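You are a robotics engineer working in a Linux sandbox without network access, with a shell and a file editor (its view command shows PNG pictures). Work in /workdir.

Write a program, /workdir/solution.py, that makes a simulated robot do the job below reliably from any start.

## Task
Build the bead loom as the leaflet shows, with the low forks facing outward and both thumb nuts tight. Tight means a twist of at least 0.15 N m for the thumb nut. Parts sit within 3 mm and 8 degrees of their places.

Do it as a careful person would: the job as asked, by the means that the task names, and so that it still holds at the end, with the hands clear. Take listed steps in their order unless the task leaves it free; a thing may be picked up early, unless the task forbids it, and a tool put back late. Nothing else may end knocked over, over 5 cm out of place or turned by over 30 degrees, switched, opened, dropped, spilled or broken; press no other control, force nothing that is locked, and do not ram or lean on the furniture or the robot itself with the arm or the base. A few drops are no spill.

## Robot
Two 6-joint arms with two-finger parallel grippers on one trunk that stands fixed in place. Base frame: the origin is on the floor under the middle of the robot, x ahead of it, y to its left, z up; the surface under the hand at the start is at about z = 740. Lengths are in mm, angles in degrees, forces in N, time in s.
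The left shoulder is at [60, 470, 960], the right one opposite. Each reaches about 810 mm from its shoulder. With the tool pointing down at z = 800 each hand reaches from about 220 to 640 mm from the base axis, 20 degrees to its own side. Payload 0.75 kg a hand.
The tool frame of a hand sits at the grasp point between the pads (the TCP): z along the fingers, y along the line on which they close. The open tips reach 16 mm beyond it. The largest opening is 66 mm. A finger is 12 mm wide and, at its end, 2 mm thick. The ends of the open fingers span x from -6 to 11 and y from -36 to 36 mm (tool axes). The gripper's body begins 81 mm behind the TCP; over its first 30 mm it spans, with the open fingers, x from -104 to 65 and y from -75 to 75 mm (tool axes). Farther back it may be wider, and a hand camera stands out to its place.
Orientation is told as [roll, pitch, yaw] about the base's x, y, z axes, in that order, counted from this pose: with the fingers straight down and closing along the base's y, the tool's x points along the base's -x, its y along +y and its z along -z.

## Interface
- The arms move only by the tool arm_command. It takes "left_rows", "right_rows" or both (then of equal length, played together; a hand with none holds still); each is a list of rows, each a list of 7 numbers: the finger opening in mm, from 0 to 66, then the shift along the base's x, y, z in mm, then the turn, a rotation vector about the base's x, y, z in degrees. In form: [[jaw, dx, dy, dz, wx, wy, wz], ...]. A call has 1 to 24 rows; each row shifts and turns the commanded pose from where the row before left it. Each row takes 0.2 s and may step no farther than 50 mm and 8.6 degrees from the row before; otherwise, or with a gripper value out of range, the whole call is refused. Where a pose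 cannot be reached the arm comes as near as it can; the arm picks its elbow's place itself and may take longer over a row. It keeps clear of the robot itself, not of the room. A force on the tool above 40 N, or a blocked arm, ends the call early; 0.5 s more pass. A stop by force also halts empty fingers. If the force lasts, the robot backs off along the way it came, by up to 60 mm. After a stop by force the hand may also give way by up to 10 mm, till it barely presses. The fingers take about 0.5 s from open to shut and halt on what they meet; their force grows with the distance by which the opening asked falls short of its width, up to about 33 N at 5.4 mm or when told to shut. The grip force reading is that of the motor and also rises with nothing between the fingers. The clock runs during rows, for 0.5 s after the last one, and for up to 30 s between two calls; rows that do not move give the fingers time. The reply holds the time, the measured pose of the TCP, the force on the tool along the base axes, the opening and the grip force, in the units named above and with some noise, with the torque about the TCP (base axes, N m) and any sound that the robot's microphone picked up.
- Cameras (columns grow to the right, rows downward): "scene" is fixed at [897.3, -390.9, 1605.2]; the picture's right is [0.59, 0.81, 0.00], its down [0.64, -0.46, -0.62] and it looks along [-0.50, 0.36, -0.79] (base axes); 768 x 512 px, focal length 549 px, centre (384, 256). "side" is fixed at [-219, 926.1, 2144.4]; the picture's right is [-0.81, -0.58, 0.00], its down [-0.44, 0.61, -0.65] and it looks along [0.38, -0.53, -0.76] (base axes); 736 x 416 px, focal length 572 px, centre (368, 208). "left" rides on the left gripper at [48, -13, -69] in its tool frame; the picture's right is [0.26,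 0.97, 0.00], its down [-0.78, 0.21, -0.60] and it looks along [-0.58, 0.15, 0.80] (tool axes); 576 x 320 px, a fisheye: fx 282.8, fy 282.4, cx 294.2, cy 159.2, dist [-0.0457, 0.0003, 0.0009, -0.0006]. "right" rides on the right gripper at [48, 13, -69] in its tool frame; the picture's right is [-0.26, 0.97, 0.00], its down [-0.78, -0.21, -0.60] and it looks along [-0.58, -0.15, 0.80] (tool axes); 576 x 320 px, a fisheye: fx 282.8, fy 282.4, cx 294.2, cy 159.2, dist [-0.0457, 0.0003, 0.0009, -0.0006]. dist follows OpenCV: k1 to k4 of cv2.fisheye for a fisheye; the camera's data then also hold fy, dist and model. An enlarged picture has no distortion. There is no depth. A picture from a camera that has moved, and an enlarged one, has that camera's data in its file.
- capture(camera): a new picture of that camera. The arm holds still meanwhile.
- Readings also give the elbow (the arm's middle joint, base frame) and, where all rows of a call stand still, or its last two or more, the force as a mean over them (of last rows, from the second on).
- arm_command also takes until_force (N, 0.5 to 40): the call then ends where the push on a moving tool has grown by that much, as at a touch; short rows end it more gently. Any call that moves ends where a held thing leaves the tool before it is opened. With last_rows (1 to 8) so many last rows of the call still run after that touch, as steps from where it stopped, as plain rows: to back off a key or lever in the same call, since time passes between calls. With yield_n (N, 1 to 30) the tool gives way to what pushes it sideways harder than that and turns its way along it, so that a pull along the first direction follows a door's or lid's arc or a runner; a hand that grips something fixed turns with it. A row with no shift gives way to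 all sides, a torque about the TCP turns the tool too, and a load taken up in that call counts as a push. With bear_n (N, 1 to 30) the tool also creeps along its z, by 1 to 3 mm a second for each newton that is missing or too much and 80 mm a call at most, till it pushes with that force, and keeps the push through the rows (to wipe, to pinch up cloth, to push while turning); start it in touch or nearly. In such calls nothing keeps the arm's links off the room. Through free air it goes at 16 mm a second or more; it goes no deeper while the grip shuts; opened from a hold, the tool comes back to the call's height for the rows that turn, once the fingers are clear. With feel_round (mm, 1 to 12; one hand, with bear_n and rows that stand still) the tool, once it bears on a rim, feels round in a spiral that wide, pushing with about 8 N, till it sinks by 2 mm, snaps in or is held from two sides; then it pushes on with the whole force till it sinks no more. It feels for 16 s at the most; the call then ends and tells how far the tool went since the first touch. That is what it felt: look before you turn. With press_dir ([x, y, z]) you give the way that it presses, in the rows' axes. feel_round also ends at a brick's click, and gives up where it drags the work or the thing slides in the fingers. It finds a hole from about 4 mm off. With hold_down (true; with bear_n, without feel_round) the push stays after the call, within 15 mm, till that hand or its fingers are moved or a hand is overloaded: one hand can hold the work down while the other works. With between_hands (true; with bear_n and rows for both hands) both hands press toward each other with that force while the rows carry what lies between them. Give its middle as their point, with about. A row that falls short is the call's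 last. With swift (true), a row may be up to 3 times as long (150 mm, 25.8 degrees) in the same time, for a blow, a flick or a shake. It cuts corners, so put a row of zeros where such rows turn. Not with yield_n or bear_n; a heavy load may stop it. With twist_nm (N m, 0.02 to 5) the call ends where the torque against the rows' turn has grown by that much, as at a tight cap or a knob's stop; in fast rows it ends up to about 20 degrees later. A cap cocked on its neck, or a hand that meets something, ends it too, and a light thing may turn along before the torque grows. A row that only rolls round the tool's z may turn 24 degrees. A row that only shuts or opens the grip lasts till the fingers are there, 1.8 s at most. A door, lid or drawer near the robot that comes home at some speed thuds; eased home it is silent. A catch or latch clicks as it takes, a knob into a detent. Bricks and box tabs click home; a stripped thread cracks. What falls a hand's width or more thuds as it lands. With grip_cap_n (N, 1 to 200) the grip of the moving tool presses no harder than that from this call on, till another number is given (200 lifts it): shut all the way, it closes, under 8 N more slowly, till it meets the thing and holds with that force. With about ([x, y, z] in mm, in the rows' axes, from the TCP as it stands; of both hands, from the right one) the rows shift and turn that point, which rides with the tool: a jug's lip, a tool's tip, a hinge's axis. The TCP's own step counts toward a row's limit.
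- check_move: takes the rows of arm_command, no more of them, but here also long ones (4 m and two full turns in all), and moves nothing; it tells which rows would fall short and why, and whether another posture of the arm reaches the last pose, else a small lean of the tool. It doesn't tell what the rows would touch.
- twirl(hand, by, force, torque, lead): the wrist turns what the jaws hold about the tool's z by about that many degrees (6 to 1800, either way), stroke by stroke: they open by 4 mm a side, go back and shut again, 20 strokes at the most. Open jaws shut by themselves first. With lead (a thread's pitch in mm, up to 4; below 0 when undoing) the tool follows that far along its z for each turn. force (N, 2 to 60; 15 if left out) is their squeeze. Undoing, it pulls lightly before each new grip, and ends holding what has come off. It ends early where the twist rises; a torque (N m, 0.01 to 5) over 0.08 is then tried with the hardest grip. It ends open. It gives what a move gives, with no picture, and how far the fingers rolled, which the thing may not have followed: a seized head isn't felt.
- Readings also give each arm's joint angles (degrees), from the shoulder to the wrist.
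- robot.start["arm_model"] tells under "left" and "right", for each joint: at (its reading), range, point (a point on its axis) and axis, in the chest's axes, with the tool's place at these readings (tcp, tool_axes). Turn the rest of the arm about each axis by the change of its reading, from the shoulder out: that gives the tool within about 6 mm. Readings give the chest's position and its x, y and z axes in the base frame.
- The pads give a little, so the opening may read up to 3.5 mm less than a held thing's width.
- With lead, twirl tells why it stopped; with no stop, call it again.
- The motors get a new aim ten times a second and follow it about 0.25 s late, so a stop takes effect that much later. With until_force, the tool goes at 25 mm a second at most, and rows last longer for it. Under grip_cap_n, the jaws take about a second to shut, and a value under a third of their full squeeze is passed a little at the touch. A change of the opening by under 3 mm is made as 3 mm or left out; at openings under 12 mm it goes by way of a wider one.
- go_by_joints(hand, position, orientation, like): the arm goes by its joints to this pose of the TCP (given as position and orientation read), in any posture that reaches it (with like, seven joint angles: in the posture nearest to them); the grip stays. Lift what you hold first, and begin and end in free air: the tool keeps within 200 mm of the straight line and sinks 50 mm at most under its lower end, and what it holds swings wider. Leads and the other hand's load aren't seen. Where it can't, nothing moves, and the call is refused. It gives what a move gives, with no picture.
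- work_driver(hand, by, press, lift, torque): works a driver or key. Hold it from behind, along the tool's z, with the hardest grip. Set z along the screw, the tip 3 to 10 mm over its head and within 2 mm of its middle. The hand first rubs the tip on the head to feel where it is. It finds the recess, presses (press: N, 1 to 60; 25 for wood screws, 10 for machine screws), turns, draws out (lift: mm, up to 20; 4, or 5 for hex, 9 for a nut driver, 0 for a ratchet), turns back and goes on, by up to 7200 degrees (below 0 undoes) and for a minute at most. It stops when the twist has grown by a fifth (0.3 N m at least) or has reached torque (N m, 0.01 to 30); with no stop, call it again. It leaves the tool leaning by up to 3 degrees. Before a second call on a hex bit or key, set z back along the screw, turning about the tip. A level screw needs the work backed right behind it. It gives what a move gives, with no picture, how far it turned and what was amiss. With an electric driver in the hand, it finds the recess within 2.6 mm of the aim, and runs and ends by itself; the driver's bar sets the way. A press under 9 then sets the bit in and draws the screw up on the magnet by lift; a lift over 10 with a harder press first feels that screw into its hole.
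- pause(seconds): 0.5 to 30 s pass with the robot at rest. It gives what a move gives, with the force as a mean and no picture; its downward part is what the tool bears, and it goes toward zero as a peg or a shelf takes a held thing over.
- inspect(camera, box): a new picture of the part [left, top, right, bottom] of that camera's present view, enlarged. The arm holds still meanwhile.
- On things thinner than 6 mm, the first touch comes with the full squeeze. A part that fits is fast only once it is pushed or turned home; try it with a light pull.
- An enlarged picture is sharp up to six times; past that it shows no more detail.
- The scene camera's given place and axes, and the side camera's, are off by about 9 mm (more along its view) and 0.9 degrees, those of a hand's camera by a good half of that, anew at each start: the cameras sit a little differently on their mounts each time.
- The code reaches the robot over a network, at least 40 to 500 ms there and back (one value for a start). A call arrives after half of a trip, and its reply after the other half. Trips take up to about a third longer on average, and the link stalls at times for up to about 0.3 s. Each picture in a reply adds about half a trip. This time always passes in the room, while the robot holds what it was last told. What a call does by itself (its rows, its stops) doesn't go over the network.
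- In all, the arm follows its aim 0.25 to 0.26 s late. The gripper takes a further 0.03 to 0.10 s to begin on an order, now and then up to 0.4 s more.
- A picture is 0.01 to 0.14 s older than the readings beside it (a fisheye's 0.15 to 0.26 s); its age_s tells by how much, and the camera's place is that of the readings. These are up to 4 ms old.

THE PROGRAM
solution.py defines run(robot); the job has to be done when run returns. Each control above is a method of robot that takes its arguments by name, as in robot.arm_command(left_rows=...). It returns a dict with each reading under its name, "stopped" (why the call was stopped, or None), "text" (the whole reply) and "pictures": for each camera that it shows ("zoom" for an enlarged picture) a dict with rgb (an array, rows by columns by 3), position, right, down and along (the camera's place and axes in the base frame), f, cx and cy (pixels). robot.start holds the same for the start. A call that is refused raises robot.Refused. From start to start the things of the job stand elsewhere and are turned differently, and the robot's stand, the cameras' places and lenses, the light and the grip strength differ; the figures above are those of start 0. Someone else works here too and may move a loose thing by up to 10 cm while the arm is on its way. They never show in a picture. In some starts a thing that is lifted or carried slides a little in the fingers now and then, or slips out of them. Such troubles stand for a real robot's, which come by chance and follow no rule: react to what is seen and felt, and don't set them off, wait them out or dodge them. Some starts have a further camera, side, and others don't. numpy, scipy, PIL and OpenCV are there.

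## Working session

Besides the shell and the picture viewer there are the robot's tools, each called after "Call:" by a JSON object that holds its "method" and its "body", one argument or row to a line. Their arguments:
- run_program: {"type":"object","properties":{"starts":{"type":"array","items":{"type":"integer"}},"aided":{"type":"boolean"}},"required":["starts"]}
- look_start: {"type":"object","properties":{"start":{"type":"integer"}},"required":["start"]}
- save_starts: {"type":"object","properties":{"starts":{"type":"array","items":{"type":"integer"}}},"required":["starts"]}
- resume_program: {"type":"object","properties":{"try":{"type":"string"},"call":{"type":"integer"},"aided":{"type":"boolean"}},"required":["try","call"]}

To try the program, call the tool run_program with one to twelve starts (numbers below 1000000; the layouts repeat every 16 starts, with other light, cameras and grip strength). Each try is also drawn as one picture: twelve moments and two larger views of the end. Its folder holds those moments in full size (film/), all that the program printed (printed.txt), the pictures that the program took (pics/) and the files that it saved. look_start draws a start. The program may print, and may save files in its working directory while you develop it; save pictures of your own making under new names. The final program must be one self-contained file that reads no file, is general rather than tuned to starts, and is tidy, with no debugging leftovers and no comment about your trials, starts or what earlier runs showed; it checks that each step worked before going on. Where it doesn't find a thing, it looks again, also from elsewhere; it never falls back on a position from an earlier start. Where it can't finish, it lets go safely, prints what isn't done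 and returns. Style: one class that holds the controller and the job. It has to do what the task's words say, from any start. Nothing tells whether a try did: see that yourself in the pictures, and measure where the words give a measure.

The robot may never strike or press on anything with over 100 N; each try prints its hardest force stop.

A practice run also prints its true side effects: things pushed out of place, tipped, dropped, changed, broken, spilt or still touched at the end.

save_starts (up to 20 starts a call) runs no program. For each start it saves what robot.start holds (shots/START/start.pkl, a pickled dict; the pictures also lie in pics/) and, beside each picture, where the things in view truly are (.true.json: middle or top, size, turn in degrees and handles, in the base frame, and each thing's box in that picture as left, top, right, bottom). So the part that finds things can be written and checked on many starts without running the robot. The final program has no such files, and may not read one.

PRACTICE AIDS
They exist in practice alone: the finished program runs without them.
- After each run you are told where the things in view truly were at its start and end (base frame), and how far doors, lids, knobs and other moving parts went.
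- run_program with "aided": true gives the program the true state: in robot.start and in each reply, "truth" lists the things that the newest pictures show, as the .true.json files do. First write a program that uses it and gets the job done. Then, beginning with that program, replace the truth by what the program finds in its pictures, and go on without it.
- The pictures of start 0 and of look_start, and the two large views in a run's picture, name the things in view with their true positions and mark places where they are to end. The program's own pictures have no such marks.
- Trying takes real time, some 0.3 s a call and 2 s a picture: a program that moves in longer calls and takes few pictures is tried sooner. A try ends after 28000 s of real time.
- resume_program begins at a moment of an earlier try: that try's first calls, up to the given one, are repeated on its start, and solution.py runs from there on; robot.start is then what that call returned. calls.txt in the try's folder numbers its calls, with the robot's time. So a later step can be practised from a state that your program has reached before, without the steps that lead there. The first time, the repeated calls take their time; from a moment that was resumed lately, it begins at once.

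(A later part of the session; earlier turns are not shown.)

```bash
cd /workdir && wc -l src/* && cat mk.sh && cat src/a_head.py src/b_geom.py src/c_shapes.py
```

```text
   11 src/a_head.py
  145 src/b_geom.py
  189 src/c_shapes.py
  195 src/d_sight.py
  179 src/e_plan.py
  411 src/f_class.py
  178 src/g_choose.py
  318 src/h_skills.py
 1626 total
cat /workdir/src/*.py > /workdir/build.py
"""Builds the bead loom of the leaflet with two soft arms and four cameras."""

import functools
import itertools
import math
from types import SimpleNamespace as Record

import cv2
import numpy as np
from scipy.spatial import ConvexHull


# --------------------------------------------------------------------------- poses

UP = np.array([0.0, 0.0, 1.0])
TOOL_DOWN = np.diag([-1.0, 1.0, -1.0])
RADIAN = math.pi / 180


def rotation(vector):
    """Rotation matrix of a rotation vector in degrees."""
    return cv2.Rodrigues(np.asarray(vector, float) * RADIAN)[0]


def rotation_vector(matrix):
    return cv2.Rodrigues(np.ascontiguousarray(matrix))[0].ravel() / RADIAN


def about_x(angle):
    c, s = math.cos(angle * RADIAN), math.sin(angle * RADIAN)
    return np.array([[1, 0, 0], [0, c, -s], [0, s, c]])


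def about_y(angle):
    c, s = math.cos(angle * RADIAN), math.sin(angle * RADIAN)
    return np.array([[c, 0, s], [0, 1, 0], [-s, 0, c]])


def about_z(angle):
    c, s = math.cos(angle * RADIAN), math.sin(angle * RADIAN)
    return np.array([[c, -s, 0], [s, c, 0], [0, 0, 1]])


def frame(position=(0, 0, 0), axes=None):
    pose = np.eye(4)
    pose[:3, 3] = position
    if axes is not None:
        pose[:3, :3] = axes
    return pose


def flat(x, y, z, yaw=0.0):
    return frame((x, y, z), about_z(yaw))


def inverse(pose):
    return frame(-pose[:3, 3] @ pose[:3, :3], pose[:3, :3].T)


def carry(pose, points):
    return np.asarray(points, float) @ pose[:3, :3].T + pose[:3, 3]


def shifted(pose, shift):
    return frame(pose[:3, 3] + shift, pose[:3, :3])


def nudged(pose, twist):
    """The pose shifted by twist[:3] and turned about its own origin by twist[3:]."""
    return frame(pose[:3, 3] + twist[:3], rotation(twist[3:]) @ pose[:3, :3])


def twist_between(start, end):
    return np.r_[end[:3, 3] - start[:3, 3], rotation_vector(end[:3, :3] @ start[:3, :3].T)]


def length(vector):
    return float(np.linalg.norm(vector))


def unit(vectors):
    vectors = np.asarray(vectors, float)
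    return vectors / np.maximum(np.linalg.norm(vectors, axis=-1, keepdims=True), 1e-9)


def angle_between(a, b):
    return math.acos(np.clip(unit(a) @ unit(b), -1, 1)) / RADIAN


def heading(vector):
    return math.atan2(vector[1], vector[0]) / RADIAN


def wrapped(angle):
    return (angle + 180) % 360 - 180


# --------------------------------------------------------------------------- arm geometry

JOINTS = [0, 1, 3, 4, 5, 6]


def arm_geometry(name, start):
    model = start["arm_model"][name]
    points = np.array(model["point"]) + start["chest position"]
    upper = points[3] - points[1]
    return Record(
        name=name,
        side=1 if name == "right" else -1,
        shoulder=points[1],
        upper=length(upper),
        bend=math.copysign(angle_between(upper, UP), upper[0]) - model["at"][1],
        fore=length(points[5] - points[3]),
        hand=length(np.array(model["tcp"]) - model["point"][5]),
        limits=np.array(model["range"])[JOINTS].T,
    )


def skeleton(arm, q):
    """Elbow, wrist and tool pose at the joint angles q."""
    swing = about_z(arm.side * q[0])
    elbow = arm.shoulder + (swing @ about_y(q[1] + arm.bend))[:, 2] * arm.upper
    forearm = swing @ about_y(q[1] + q[2])
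    wrist = elbow + forearm[:, 2] * arm.fore
    axes = forearm @ about_z(arm.side * q[3]) @ about_y(q[4]) @ about_z(arm.side * q[5])
    return elbow, wrist, frame(wrist + axes[:, 2] * arm.hand, axes)


def tool_pose(arm, q):
    return skeleton(arm, q)[2]


def joint_angles(arm, pose):
    """Elbow-up joint angles for a tool pose; beyond reach, those of the stretched arm."""
    wrist = pose[:3, 3] - pose[:3, 2] * arm.hand - arm.shoulder
    span = min(length(wrist), arm.upper + arm.fore)
    knee = math.acos(max(-1, min(1, (span ** 2 - arm.upper ** 2 - arm.fore ** 2) / (2 * arm.upper * arm.fore))))
    slope = math.atan2(math.hypot(wrist[0], wrist[1]), wrist[2])
    slope -= math.atan2(arm.fore * math.sin(knee), arm.upper + arm.fore * math.cos(knee))
    swing = heading(wrist)
    rest = (about_z(swing) @ about_y((slope + knee) / RADIAN)).T @ pose[:3, :3]
    return np.array([
        arm.side * swing,
        slope / RADIAN - arm.bend,
        knee / RADIAN + arm.bend,
        arm.side * heading(rest[:2, 2]),
        math.acos(max(-1, min(1, rest[2, 2]))) / RADIAN,
        arm.side * heading((-rest[2, 0], rest[2, 1])),
    ])


def jacobian(arm, q):
    """Tool twist (mm, degrees) per degree of each joint."""
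    pose = tool_pose(arm, q)
    return np.array([twist_between(pose, tool_pose(arm, q + step)) for step in np.eye(6) * 0.05]).T / 0.05



# --------------------------------------------------------------------------- shapes

TABLE = 740.0
PLATE = 20.0
BLOCK = 18.0
STUD_TOP = 67.0
STUDS = {"teal": (-68, -62), "red": (-2, -62)}
RECESS = (66, -60)
RECESS_DEPTH = 7.0
MORTISES = [(122, 80), (122, -20), (-122, 80), (-122, -20)]
SOCKETS = [(48, 36), (48, -36), (-48, 36), (-48, -36)]
TENON = 14.0
SPOOL_HEIGHT = 35.8
NUT_FOOT = 56.0
LOW_FORK = (16.6, 30.7)
HIGH_FORK = (-13.3, 66.5)


def line(start, end, pitch):
    """Points along an edge, each followed by the edge's direction."""
    start, end = np.asarray(start, float), np.asarray(end, float)
    count = max(1, round(length(end - start) / pitch))
    points = start + np.outer((np.arange(count) + 0.5) / count, end - start)
    return np.c_[points, np.tile(unit(end - start), (count, 1))]


def chain(corners, pitch):
    return np.vstack([line(a, b, pitch) for a, b in zip(corners, corners[1:])])


def rectangle(x, y, z, half_x, half_y, pitch):
    return chain([(x + a * half_x, y + b * half_y, z) for a, b in ((1, 1), (-1, 1), (-1, -1), (1, -1), (1, 1))], pitch)


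def ring(x, y, z, radius, pitch):
    angles = np.linspace(0, 2 * math.pi, max(10, round(2 * math.pi * radius / pitch)), endpoint=False)
    cos, sin = np.cos(angles), np.sin(angles)
    return np.c_[x + radius * cos, y + radius * sin, z + 0 * cos, -sin, cos, 0 * cos]


def hull(corners, shrink=0.25):
    """The planes that bound a convex solid."""
    planes = np.unique(ConvexHull(np.asarray(corners, float)).equations.round(4), axis=0)
    return planes + (0, 0, 0, shrink)


def cuboid(low, high):
    return hull(list(itertools.product(*zip(low, high))))


def drum(x, y, low, high, radius):
    return hull(np.vstack([ring(x, y, z, radius, radius / 3.5)[:, :3] for z in (low, high)]), 0.1)


def rod(start, end, radius):
    return np.array(start, float), np.array(end, float), radius


def bulk(x, y, low, high, half_x, half_y, radius=0.0):
    """A box with rounded upright edges that the hand has to keep clear of."""
    return x, y, (low + high) / 2, half_x, half_y, (high - low) / 2, radius


def shape_of(edges, solids, bulks=(), rods=(), pitch=2.0):
    return Record(edges=np.vstack(edges), solids=list(solids), bulks=np.array(bulks, float), rods=list(rods), pitch=pitch)


def base_shape():
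    edges = [rectangle(0, 0, PLATE, 160, 95, 6), ring(*RECESS, PLATE, 22.1, 4)]
    edges += [rectangle(x, y, PLATE, 13.25, 6.25, 3) for x, y in MORTISES]
    studs = STUDS.values()
    return shape_of(edges, [cuboid((-160, -95, 0), (160, 95, PLATE))] + [drum(x, y, PLATE, STUD_TOP, 2.7) for x, y in studs],
                    [bulk(0, 0, 0, PLATE, 160, 95)] + [bulk(x, y, PLATE, STUD_TOP, 0, 0, 3) for x, y in studs],
                    [rod((x, y, PLATE + 4), (x, y, STUD_TOP - 2), 2.85) for x, y in studs], 4)


def block_shape():
    edges = [rectangle(0, 0, BLOCK, 95, 60, 5), rectangle(0, 0, 0, 95, 60, 7)]
    return shape_of(edges, [cuboid((-95, -60, 0), (95, 60, BLOCK))], [bulk(0, 0, 0, BLOCK, 95, 60)])


def cradle_shape():
    spans = ((-100, -81.2), (-68.8, -29), (-21, 18.8), (31.2, 71), (79, 100))
    edges = [rectangle((a + b) / 2, y, 22, (b - a) / 2, 5, 5) for a, b in spans for y in (-52, 52)]
    edges += [line((x, -47, 6), (x, 47, 6), 5) for x in (-100, 100)] + [line((-100, y, 0), (100, y, 0), 7) for y in (-62, 62)]
    solids = [cuboid((-100, -62, 0), (100, 62, 6))] + [cuboid((-100, y - 5, 0), (100, y + 5, 20)) for y in (-52, 52)]
    return shape_of(edges, solids, [bulk(0, 0, 0, 6, 100, 62)] + [bulk(0, y, 0, 22, 100, 5) for y in (-52, 52)])


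def spool_shape():
    top = SPOOL_HEIGHT
    circles = ((top, 16.7), (top - 3, 16.7), (top, 4.7), (3, 16.1), (0, 16.7))
    edges = [ring(0, 0, z, radius, 2) for z, radius in circles] + [ring(0, 0, top - 1, 3.6, 1.5)]
    solids = [drum(0, 0, 0, top - 1.2, 15.9), drum(0, 0, top - 3, top - 1.2, 16.6), drum(0, 0, 0, 3, 16.6)]
    return shape_of(edges, solids, [bulk(0, 0, 0, top, 0, 0, 17)], [rod((0, 0, 4), (0, 0, top - 4), 16.1)], 1.5)


def nut_shape():
    edges = [ring(0, 0, 13, 11.1, 1.5), ring(0, 0, 13, 3.25, 1), ring(0, 0, 4, 11.6, 2)]
    return shape_of(edges, [drum(0, 0, 4, 11.5, 11.5), drum(0, 0, 4, 13, 11)], [bulk(0, 0, 0, 13, 0, 0, 12)],
                    [rod((0, 0, 5), (0, 0, 11), 11.9)], 1.5)


def cup_shape():
    edges = [ring(0, 0, 28, 21, 2), ring(0, 0, 28, 17.95, 2), ring(0, 0, 1.2, 21, 3)]
    return shape_of(edges, [drum(0, 0, 1, 28, 20.9)], [bulk(0, 0, 0, 28, 0, 0, 21.5)], [rod((0, 0, 3), (0, 0, 26), 21)])


def upright_shape():
    """Its origin is at the root of the tenon, and its x points to the low fork."""
    runs = [[(-24, 0), (-24, 75.5)], [(-22, 77.3), (-18.6, 77.3)], [(-16.6, 75), (-16.6, 67)], [(-10, 67), (-10, 75)],
            [(-8, 77.3), (-4, 77.3)], [(-2, 75.5), (-2, 64.5), (8, 41.5)], [(11.3, 39), (11.3, 31)],
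            [(12.9, 27.2), (16.6, 25.7), (20.3, 27.2)], [(22, 31), (22, 39)], [(24, 41.3), (29.5, 41.3)],
            [(32, 38.5), (32, 0), (13, 0)], [(-13, 0), (-24, 0)], [(13, -1), (13, -13)], [(12, -14), (-12, -14)],
            [(-13, -13), (-13, -1)]]
    edges = [chain([(x, y, z) for x, z in run], 2.5) for run in runs for y in (-6, 6)]
    crossings = ((-24, 0), (32, 0), (-23.4, 76.8), (-2.6, 76.8), (31.2, 40.4), (23.5, 41.3), (-18.3, 77.3), (-8.3, 77.3),
                 (12.5, -13.5), (-12.5, -13.5))
    edges += [line((x, -5, z), (x, 5, z), 2) for x, z in crossings]
    pieces = ([(-24, 0), (32, 0), (32, 25.7), (-24, 25.7)], [(-24, 20), (11.3, 20), (11.3, 34), (-2, 64), (-24, 64)],
              [(22, 20), (32, 20), (32, 39), (29.5, 41), (24, 41), (22, 39)], [(-13, -14), (13, -14), (13, 5), (-13, 5)],
              [(-24, 60), (-16.6, 60), (-16.6, 75), (-18.6, 77), (-22, 77), (-24, 75)],
              [(-10, 60), (-2, 60), (-2, 75), (-4, 77), (-8, 77), (-10, 75)])
    solids = [hull([(x, y, z) for x, z in piece for y in (-6, 6)]) for piece in pieces]
    return shape_of(edges, solids, [bulk(4, 0, -TENON, 42, 28, 6), bulk(-11, 0, 42, 78, 13, 6)])


def shaft_shape(radius, half, pin):
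    """A roller or a spring bar along y: a body between two pins."""
    lay = frame(axes=about_x(90))
    circles = [ring(0, 0, side * z, size, 1.5) for side in (-1, 1) for z, size in ((half, radius - 0.5), (60.5, pin))]
    rods = [rod((0, 1 - half, 0), (0, half - 1, 0), radius)] + [rod((0, side * (half + 2), 0), (0, side * 60, 0), pin)
                                                                for side in (-1, 1)]
    solids = placed([drum(0, 0, -half, half, radius - 0.6), drum(0, 0, -60.5, 60.5, pin - 0.1)], lay)
    return shape_of([moved_edges(edges, lay) for edges in circles], solids,
                    [bulk(0, 0, -radius, radius, radius, half), bulk(0, 0, -pin, pin, pin, 61)], rods)


def moved_edges(edges, pose):
    return np.c_[carry(pose, edges[:, :3]), edges[:, 3:] @ pose[:3, :3].T]


def placed(solids, pose):
    back = inverse(pose)
    return [planes @ back for planes in solids]


def assembly(members):
    """One shape made of (shape, pose) pairs."""
    return shape_of([moved_edges(shape.edges, pose) for shape, pose in members],
                    [solid for shape, pose in members for solid in placed(shape.solids, pose)],
                    rods=[(*carry(pose, (a, b)), radius) for shape, pose in members for a, b, radius in shape.rods], pitch=3)


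FINGER_SECTIONS = ((16, -2.1, 7.8, 0, 1.5), (-40, -23, 19, 5.7, 25), (-50, -27, 30, 7, 27), (-62, -27, 30, 7, 27),
                   (-85, -20, 20, 7, 27))
HAND_BOXES = (((-24, -76, -112), (24, 76, -81)), ((-32, -32, -200), (30, 32, -112)), ((-104, -23, -135), (-50, 23, -84)),
              ((-60, -23, -150), (-20, 23, -115)))


def finger_corners(opening, side):
    """Per cross-section of a finger, from the tip back, its four corners in the tool frame."""
    return np.array([[(x, side * (y + opening / 2), z) for x, y in ((x0, y0), (x1, y0), (x1, y1), (x0, y1))]
                     for z, x0, x1, y0, y1 in FINGER_SECTIONS])


def finger_shape(opening):
    """The straight edges that the fingers show to their own camera."""
    runs = (((8, 1.5, 16), (13.8, 14.3, -13)), ((6.2, 0, 16.2), (-1.2, -0.1, 15.8)), ((-2.1, 0, 15), (-25.4, 6.5, -48)))
    return shape_of([line(*[(x, side * (y + opening / 2), z) for x, y, z in run], 1.2) for run in runs for side in (-1, 1)], [])


@functools.lru_cache(maxsize=None)
def hand_solids(opening):
    fingers = [finger_corners(opening, side) for side in (-1, 1)]
    return ([hull(part.reshape(-1, 3), -0.7) for finger in fingers for part in (finger[:2], finger[1:])]
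            + [cuboid(*box) for box in HAND_BOXES])


@functools.lru_cache(maxsize=None)
def hand_points(opening, side):
    """Points all over the hand and its camera, but for the very fingertips, in the tool frame."""
    points = [chain(corners, 7)[:, :3] for finger in (-1, 1) for corners in finger_corners(opening, finger).swapaxes(0, 1)]
    for low, high in HAND_BOXES + (((40, 13 * side - 13, -96), (66, 13 * side + 13, -66)),):
        grid = np.array(list(itertools.product(*[np.linspace(a, b, round((b - a) / 16) + 1) for a, b in zip(low, high)])))
        points.append(grid[((grid == low) | (grid == high)).any(1)])
    return np.vstack(points)
```

```bash
cd /workdir && cat src/d_sight.py src/e_plan.py
```

```text
# --------------------------------------------------------------------------- seeing

FAINT = 0.02


def camera_pose(picture):
    left, _, right = np.linalg.svd(np.array([picture["right"], picture["down"], picture["along"]], float).T)
    return frame(picture["position"], left @ right)


def view_of(picture, pose):
    """A picture in logarithmic colours, so that an edge counts the same in light and shade."""
    image = cv2.GaussianBlur(np.log(picture["rgb"].astype(np.float32) + 25), (0, 0), 0.7)
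    centre = np.array([picture["cx"], picture["cy"]]) - 0.5
    return Record(image=image, pose=pose, f=picture["f"], centre=centre, spreads=[])


def project(view, points):
    local = (points - view.pose[:3, 3]) @ view.pose[:3, :3]
    return local[..., :2] / np.maximum(local[..., 2:], 1e-3) * view.f + view.centre


def inside(view, pixels, border=3):
    return ((pixels > border) & (pixels < np.array(view.image.shape[1::-1]) - border)).all(-1)


def sample(image, pixels):
    grid = pixels.reshape(len(pixels), -1, 2).astype(np.float32)
    values = cv2.remap(image, grid, None, cv2.INTER_LINEAR, borderMode=cv2.BORDER_REPLICATE)
    return values.reshape(pixels.shape[:-1] + image.shape[2:])


def hidden(points, eye, solids):
    """Which points lie behind one of the convex solids, each an array of planes."""
    result = np.zeros(len(points), bool)
    for planes in solids:
        near = points @ planes[:, :3].T + planes[:, 3]
        far = planes[:, :3] @ eye + planes[:, 3]
        cross = near / np.where(abs(near - far) < 1e-9, 1e-9, near - far)
        enter = np.where(near > far, cross, 0).max(1)
        leave = np.where(near <= far, cross, 1).min(1)
        result |= np.maximum(enter, 0) < np.minimum(leave, 1)
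    return result


def contours(view, shape, pose, blockers):
    """The points and directions, in the shape's frame, of the edges that the view can show."""
    eye = carry(inverse(pose), view.pose[:3, 3])
    pieces = [shape.edges]
    for start, end, radius in shape.rods:
        axis = unit(end - start)
        across = eye - start - axis * ((eye - start) @ axis)
        part = min(radius / max(length(across), 1e-6), 1)
        for side in (-1, 1):
            offset = radius * (part * unit(across) + side * math.sqrt(1 - part ** 2) * np.cross(axis, unit(across)))
            pieces.append(line(start + offset, end + offset, shape.pitch))
    edges = np.vstack(pieces)
    edges = edges[inside(view, project(view, carry(pose, edges[:, :3])))]
    edges = edges[~hidden(edges[:, :3], eye, shape.solids + placed(blockers, inverse(pose)))]
    edges = edges[np.unique(project(view, carry(pose, edges[:, :3])) // 3 @ (1, 1000), return_index=True)[1]]
    return edges[:, :3], edges[:, 3:]


def imaged(view, pose, points, tangents):
    """Pixels and unit normals of edge points."""
    pixels = project(view, carry(pose, points))
    along = unit(project(view, carry(pose, points + 0.1 * tangents)) - pixels)
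    return pixels, along[:, ::-1] * (1, -1)


def edge_profiles(view, pixels, normals, reach):
    """How clearly an edge runs across each normal, at each whole pixel from -reach to reach."""
    along = normals[:, ::-1] * (1, -1)
    grid = (pixels[:, None, None] + normals[:, None, None] * np.arange(-reach - 2, reach + 3)[:, None, None]
            + along[:, None, None] * np.array([-1.5, 0, 1.5])[:, None])
    colours = sample(view.image, grid)
    across = np.linalg.norm((colours[:, 2:] - colours[:, :-2]).mean(2), axis=-1) / 2
    lengthwise = np.linalg.norm(colours[:, 1:-1, 2] - colours[:, 1:-1, 0], axis=-1) / 3
    return across, across ** 2 / (across ** 2 + 4 * lengthwise ** 2 + FAINT ** 2)


def edge_offsets(view, pixels, normals, width):
    """For each point the offset of the likeliest edge within about width pixels, and its clearness."""
    reach = int(2.5 * width) + 2
    strength, clearness = edge_profiles(view, pixels, normals, reach)
    before, middle, after = strength[:, :-2], strength[:, 1:-1], strength[:, 2:]
    peak = (middle > before) & (middle >= after)
    offsets = np.arange(-reach, reach + 1) + np.where(
        peak, (after - before) / np.maximum(2 * (2 * middle - before - after), 1e-9), 0)
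    merit = peak * clearness[:, 1:-1] * np.exp(-0.5 * (offsets / width) ** 2)
    rank = merit * np.minimum(middle, 0.15) ** 0.5
    best = np.arange(len(pixels)), rank.argmax(1)
    return offsets[best], merit[best]


def edge_slopes(view, pose, points, normals):
    """Pixels that each point moves along its normal for a unit twist of the pose."""
    arms = points @ pose[:3, :3].T
    local = (arms + pose[:3, 3] - view.pose[:3, 3]) @ view.pose[:3, :3]
    depth = local[:, 2:]
    slopes = np.c_[normals, -(normals * local[:, :2]).sum(1, keepdims=True) / depth] * view.f / depth
    slopes = slopes @ view.pose[:3, :3].T
    return np.c_[slopes, np.cross(arms, slopes) * RADIAN]


def refine(view, shape, pose, expected, doubt, blockers=(), width=4.0):
    """Draws the shape's edges onto those of the view; doubt is the covariance about the expected pose."""
    prior = np.linalg.inv(doubt)
    found = Record(pose=pose, weight=np.zeros((6, 6)), score=0.0, count=0)
    for step in range(12):
        if step % 4 == 0:
            points, tangents = contours(view, shape, pose, blockers)
        if len(points) < 8:
            return found
        pixels, normals = imaged(view, pose, points, tangents)
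        offsets, merit = edge_offsets(view, pixels, normals, width)
        slopes = edge_slopes(view, pose, points, normals)
        weight = slopes.T * merit / (0.7 * width) ** 2
        change = np.linalg.solve(weight @ slopes + prior, weight @ offsets + prior @ twist_between(pose, expected))
        pose, width = nudged(pose, change), max(1.2, width * 0.78)
    trust = min(1.0, 80 / len(points))
    return Record(pose=pose, weight=weight @ slopes * trust, score=float(merit.mean()), count=len(points))


def edge_field(image):
    """Per pixel a complex number: its size tells how clear an edge is, its angle twice the edge's normal."""
    across, down = (cv2.Sobel(image, cv2.CV_32F, *order, scale=1 / 8) for order in ((1, 0), (0, 1)))
    doubled = ((across + 1j * down) ** 2).sum(-1)
    return doubled / ((across ** 2 + down ** 2).sum(-1) + FAINT ** 2)


def spread_edges(view, level):
    """For eight directions, how near each pixel of the halved view lies to an edge; each level looks twice as far."""
    if not view.spreads:
        field = edge_field(view.image)
        sharp = [np.maximum((field * np.exp(-0.25j * math.pi * k)).real, 0).astype(np.float32) ** 2 for k in range(8)]
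        view.spreads.append(np.array([cv2.pyrDown(cv2.dilate(layer, np.ones((3, 3)))) for layer in sharp]))
    while len(view.spreads) <= level:
        size = 2 ** len(view.spreads) + 1
        disc = cv2.getStructuringElement(cv2.MORPH_ELLIPSE, (size, size))
        view.spreads.append(np.array([cv2.blur(cv2.dilate(layer, disc), (size, size)) for layer in view.spreads[-1]]))
    return view.spreads[level]


def guesses(view, shape, expected, doubt, blockers):
    """The most promising poses within the doubt, from a swarm that draws together step by step."""
    points, tangents = contours(view, shape, expected, blockers)
    if len(points) < 8:
        return []
    chance = np.random.default_rng(0)
    some = chance.permutation(len(points))[:140]
    pixels, normals = imaged(view, expected, points[some], tangents[some])
    slopes = np.stack([edge_slopes(view, expected, points[some], 0 * normals + axis) for axis in np.eye(2)], 1)
    root = np.linalg.cholesky(doubt)
    slopes = slopes @ root
    layers = np.round(np.arctan2(normals[:, 1], normals[:, 0]) * 8 / math.pi).astype(int) % 8
    moves, ways = np.linalg.eigh(np.einsum("nij,nik->jk", slopes, slopes) / len(some))
    moves = np.sqrt(np.maximum(moves, 1e-6))
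    swarm = chance.normal(size=(2500, 6)) * 1.3
    for level in [*range(int(np.clip(math.log2(length(moves) / 4), 0, 3)), -1, -1), 0]:
        nearness = spread_edges(view, level)
        spots = np.rint((pixels + np.einsum("nij,kj->kni", slopes, swarm)) / 2).astype(int)
        spots = np.clip(spots, 0, np.array(nearness.shape[:0:-1]) - 1)
        merit = nearness[layers, spots[..., 1], spots[..., 0]].mean(1) - 0.003 * (swarm ** 2).sum(1)
        leaders = swarm[distinct((swarm @ ways) * moves, merit, 2.0 * 2 ** level, 12)]
        steps = chance.normal(size=(len(leaders), 120, 6)) * np.minimum(1.6 * 2 ** level / moves, 0.6)
        swarm = np.vstack([leaders, (leaders[:, None] + steps @ ways.T).reshape(-1, 6)])
    return [nudged(expected, root @ twist) for twist in leaders[:4]]


def distinct(places, merit, apart, count):
    """Indices of the best places that lie apart from each other."""
    merit, chosen = np.array(merit, float), []
    while len(chosen) < count and np.isfinite(merit.max()):
        chosen.append(int(merit.argmax()))
        merit[np.linalg.norm(places - places[chosen[-1]], axis=1) < apart] = -np.inf
    return chosen


def locate(view, shape, expected, doubt, blockers=()):
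    """The pose within the doubt at which the shape fits the view best."""
    prior = np.linalg.inv(doubt)

    def merit(fit):
        twist = twist_between(expected, fit.pose)
        return fit.score * min(fit.count, 60) / 60 - 0.003 * twist @ prior @ twist

    starts = [expected] + guesses(view, shape, expected, doubt, blockers)
    return max((refine(view, shape, pose, expected, doubt, blockers) for pose in starts), key=merit)


def spread(*deviations):
    return np.diag(np.array(deviations, float) ** 2)


# --------------------------------------------------------------------------- grips and room

NUT_OFFSET = 2.5
TRUNK_FRONT, TRUNK_TOP = 190.0, 845.0


def grip(point, spin, lean, back, width, cost=0.0):
    """A way to hold a part at a point: spun about the part's z, and leaning about the line on which the fingers close."""
    axes = about_z(spin) @ about_y(lean) @ TOOL_DOWN
    return Record(pose=frame(point - axes[:, 2] * back, axes), width=width, cost=cost + (lean / 30) ** 2, lean=lean)


def round_grips(height, width, leans):
    """Grips across a round part, with the fingertips at about this height."""
    grips = [grip((0, 0, height + abs(lean) / 9), 0, lean, 16 - abs(lean) / 6, width) for lean in leans]
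    for hold in grips:
        hold.pose = hold.pose @ frame((-NUT_OFFSET, 0, 0))
    return grips


def upright_grips():
    grips = []
    for lean, spin in itertools.product(range(-45, 46, 9), (0, 180)):
        grips.append(grip((0, 0, 20), spin, lean, 12, 12))
        grips.append(grip((-10, 0, 46), spin, lean, 11, 12, 0.8))
        grips.append(grip((4, 0, 26), spin + 90, lean, 9, 56, 1.5))
    return grips


def shaft_grips(width):
    return [grip((0, 0, 0), 90, lean, 11 if width < 15 else 9, width) for lean in range(-40, 41, 10)]


def handle_grips():
    """Shut fingertips in a mortise."""
    return [Record(pose=frame(axes=axes) @ frame((-2.8, 0, -7)), width=0, cost=(lean / 22) ** 2)
            for lean in (0, 10, 20, 30) for way in range(0, 360, 30 if lean else 360) for spin in (0, 180)
            for axes in [rotation(about_z(way)[:, 0] * lean) @ about_z(spin) @ TOOL_DOWN]]


def kind(shape, grips=(), turns=(np.eye(4),), stand=0.0, sure=0.5):
    """A sort of thing: its shape, its grips, the turns that leave it the same, the height at which it stands
    on a flat top, and the least score of a true sighting."""
    corners = abs(shape.bulks[:, :3]) + shape.bulks[:, 3:6]
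    size = (np.linalg.norm(corners[:, :2], axis=1) + shape.bulks[:, 6]).max()
    return Record(shape=shape, grips=sorted(grips, key=lambda hold: hold.cost), turns=turns, stand=stand, sure=sure, size=size)


def kinds():
    leans = range(-45, 46, 9)
    spins = [flat(0, 0, 0, angle) for angle in range(0, 360, 15)]
    rolls = [frame(axes=about_y(angle) @ about_z(end)) for angle in range(0, 360, 9) for end in (0, 180)]
    return {
        "base": kind(base_shape()),
        "block": kind(block_shape()),
        "cradle": kind(cradle_shape(), sure=0.4),
        "spool": kind(spool_shape(), round_grips(12, 33, leans), spins, sure=0.4),
        "nut": kind(nut_shape(), round_grips(3, 24, leans), spins, sure=0.4),
        "cup": kind(cup_shape(), round_grips(12, 42, leans), spins, sure=0.4),
        "upright": kind(upright_shape(), upright_grips(), stand=TENON, sure=0.45),
        "roller": kind(shaft_shape(10.8, 42.5, 5), shaft_grips(22), rolls, 10.8, 0.35),
        "bar": kind(shaft_shape(6, 42, 2.5), shaft_grips(12), rolls, 6.0, 0.3),
    }


def seat(sort, pose, depth, colour=None):
    """A place on the base for a sort of part, which goes in by this depth."""
    return Record(sort=sort, pose=pose, depth=depth, colour=colour, thing=None)


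def leaflet_steps():
    """The seats on the base, step by step."""
    def shafts(sort, fork, depth):
        return [seat(sort, flat(end * (122 + fork[0]), 30, PLATE + fork[1]), depth) for end in (1, -1)]

    return [
        [seat("spool", flat(*stud, PLATE), STUD_TOP - PLATE, colour) for colour, stud in STUDS.items()],
        [seat("nut", flat(*stud, NUT_FOOT), STUD_TOP - NUT_FOOT) for stud in STUDS.values()],
        [seat("cup", flat(*RECESS, PLATE - RECESS_DEPTH), RECESS_DEPTH)],
        [seat("upright", flat(x, y, PLATE, 0 if x > 0 else 180), TENON) for x, y in MORTISES],
        shafts("roller", LOW_FORK, 15.6),
        shafts("bar", HIGH_FORK, 13.3),
    ]


def distances(points, bulks):
    """For each point the distance to the nearest bulk, below zero inside one."""
    beyond = abs(points[..., None, :] - bulks[:, :3]) - bulks[:, 3:6]
    sideways = np.linalg.norm(np.maximum(beyond[..., :2], 0), axis=-1) + np.minimum(beyond[..., :2].max(-1), 0) - bulks[:, 6]
    outside = np.hypot(np.maximum(sideways, 0), np.maximum(beyond[..., 2], 0))
    return (outside + np.minimum(np.maximum(sideways, beyond[..., 2]), 0)).min(-1)


def least_distance(points, obstacles):
    """The distance from the points to the nearest obstacle, as far as it is under 40 mm."""
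    least = 40.0
    for place, sort in obstacles:
        near = points[np.linalg.norm(points[:, :2] - place[:2, 3], axis=1) < sort.size + 60]
        if len(near):
            least = min(least, distances(carry(inverse(place), near), sort.shape.bulks).min())
    return least


def trunk_distance(points):
    return np.maximum(points[:, 0] - TRUNK_FRONT, points[:, 2] - TRUNK_TOP).min()


def reach_strain(arm, wrists):
    """What it costs to hold the wrist at these places: nothing well within reach, OUT_OF_REACH and more beyond it."""
    offset = np.asarray(wrists) - arm.shoulder
    spare = arm.upper + arm.fore - np.linalg.norm(offset, axis=-1) - np.maximum(-offset[..., 2] - 10, 0) * 0.35
    return np.where(spare > 13, np.maximum(65 - spare, 0) ** 2 / 1200, OUT_OF_REACH + (13 - spare) * 0.15)


def strain(arm, pose):
    """What it costs to hold the tool at a pose: reach, joint limits and a straight wrist count."""
    cost = float(reach_strain(arm, pose[:3, 3] - pose[:3, 2] * arm.hand))
    if cost >= OUT_OF_REACH:
        return np.inf
    q = joint_angles(arm, pose)
    spare = np.minimum(q - arm.limits[0], arm.limits[1] - q)
    if spare[1:3].min() < 2.5 or spare[3:].min() < 10 or q[4] < 12 or abs(q[3]) > 110:
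        return np.inf
    return cost + (max(35 - q[4], 0) / 20) ** 2 + (q[5] / 300) ** 2 + (q[3] / 100) ** 2


def within_reach(arm, pose):
    wrist = pose[:3, 3] - pose[:3, 2] * arm.hand - arm.shoulder
    return shifted(pose, unit(wrist) * min(arm.upper + arm.fore - 11 - length(wrist), 0))


# --------------------------------------------------------------------------- sliding the base

OUT_OF_REACH = 8.0
PASS_ON = 3.0
SLIDING_RADIUS = 150.0
STRIDE = 10.0


def spun(stands, points):
    """Per stand (x, y, yaw) of the base, where points of the base lie over the table."""
    turn = np.exp(1j * RADIAN * stands[..., 2:])
    place = stands[..., :1] + 1j * stands[..., 1:2] + turn * (points[:, 0] + 1j * points[:, 1])
    return np.stack([place.real, place.imag, TABLE + points[:, 2] + 0 * place.real], -1)


def gaps(stands, points):
    """Per stand of the base, how far points on the table lie outside its outline."""
    local = (points[:, 0] - stands[..., :1] + 1j * (points[:, 1] - stands[..., 1:2])) * np.exp(-1j * RADIAN * stands[..., 2:])
    x, y = abs(local.real) - 160, abs(local.imag) - 95
    return np.hypot(np.maximum(x, 0), np.maximum(y, 0)) + np.minimum(np.maximum(x, y), 0)


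def slid(stand, handle, ways, count):
    """The stands that the base passes while a point of it is drawn along each of the ways."""
    stands, track = np.tile(stand, (len(ways), 1)), []
    for _ in range(count):
        lever = spun(stands, handle[None])[:, 0, :2] - stands[:, :2]
        across = lever[:, ::-1] * (-1, 1)
        turn = (across * ways).sum(1, keepdims=True) * STRIDE / (SLIDING_RADIUS ** 2 + handle[:2] @ handle[:2])
        stands = stands + np.c_[ways * STRIDE - across * turn, turn / RADIAN]
        track.append(stands)
    return np.stack(track, 1)


def wrist_places(arm, pose, grips, turns):
    """Where the wrist may be to hold a part at a pose, and what each choice costs."""
    choices = {}
    for hold, turn in itertools.product(grips, turns):
        tool = pose @ turn @ hold.pose
        lean = angle_between(tool[:3, 2], -UP)
        if lean < 38:
            wrist = tool[:3, 3] - tool[:3, 2] * arm.hand
            key, cost = tuple(np.round(wrist[:2] / 35)), hold.cost + (lean / 30) ** 2
            choices[key] = min(choices.get(key, (np.inf,)), (cost, *wrist))
    choices = np.array(list(choices.values()))
    return choices[:, 1:], choices[:, 0]
```

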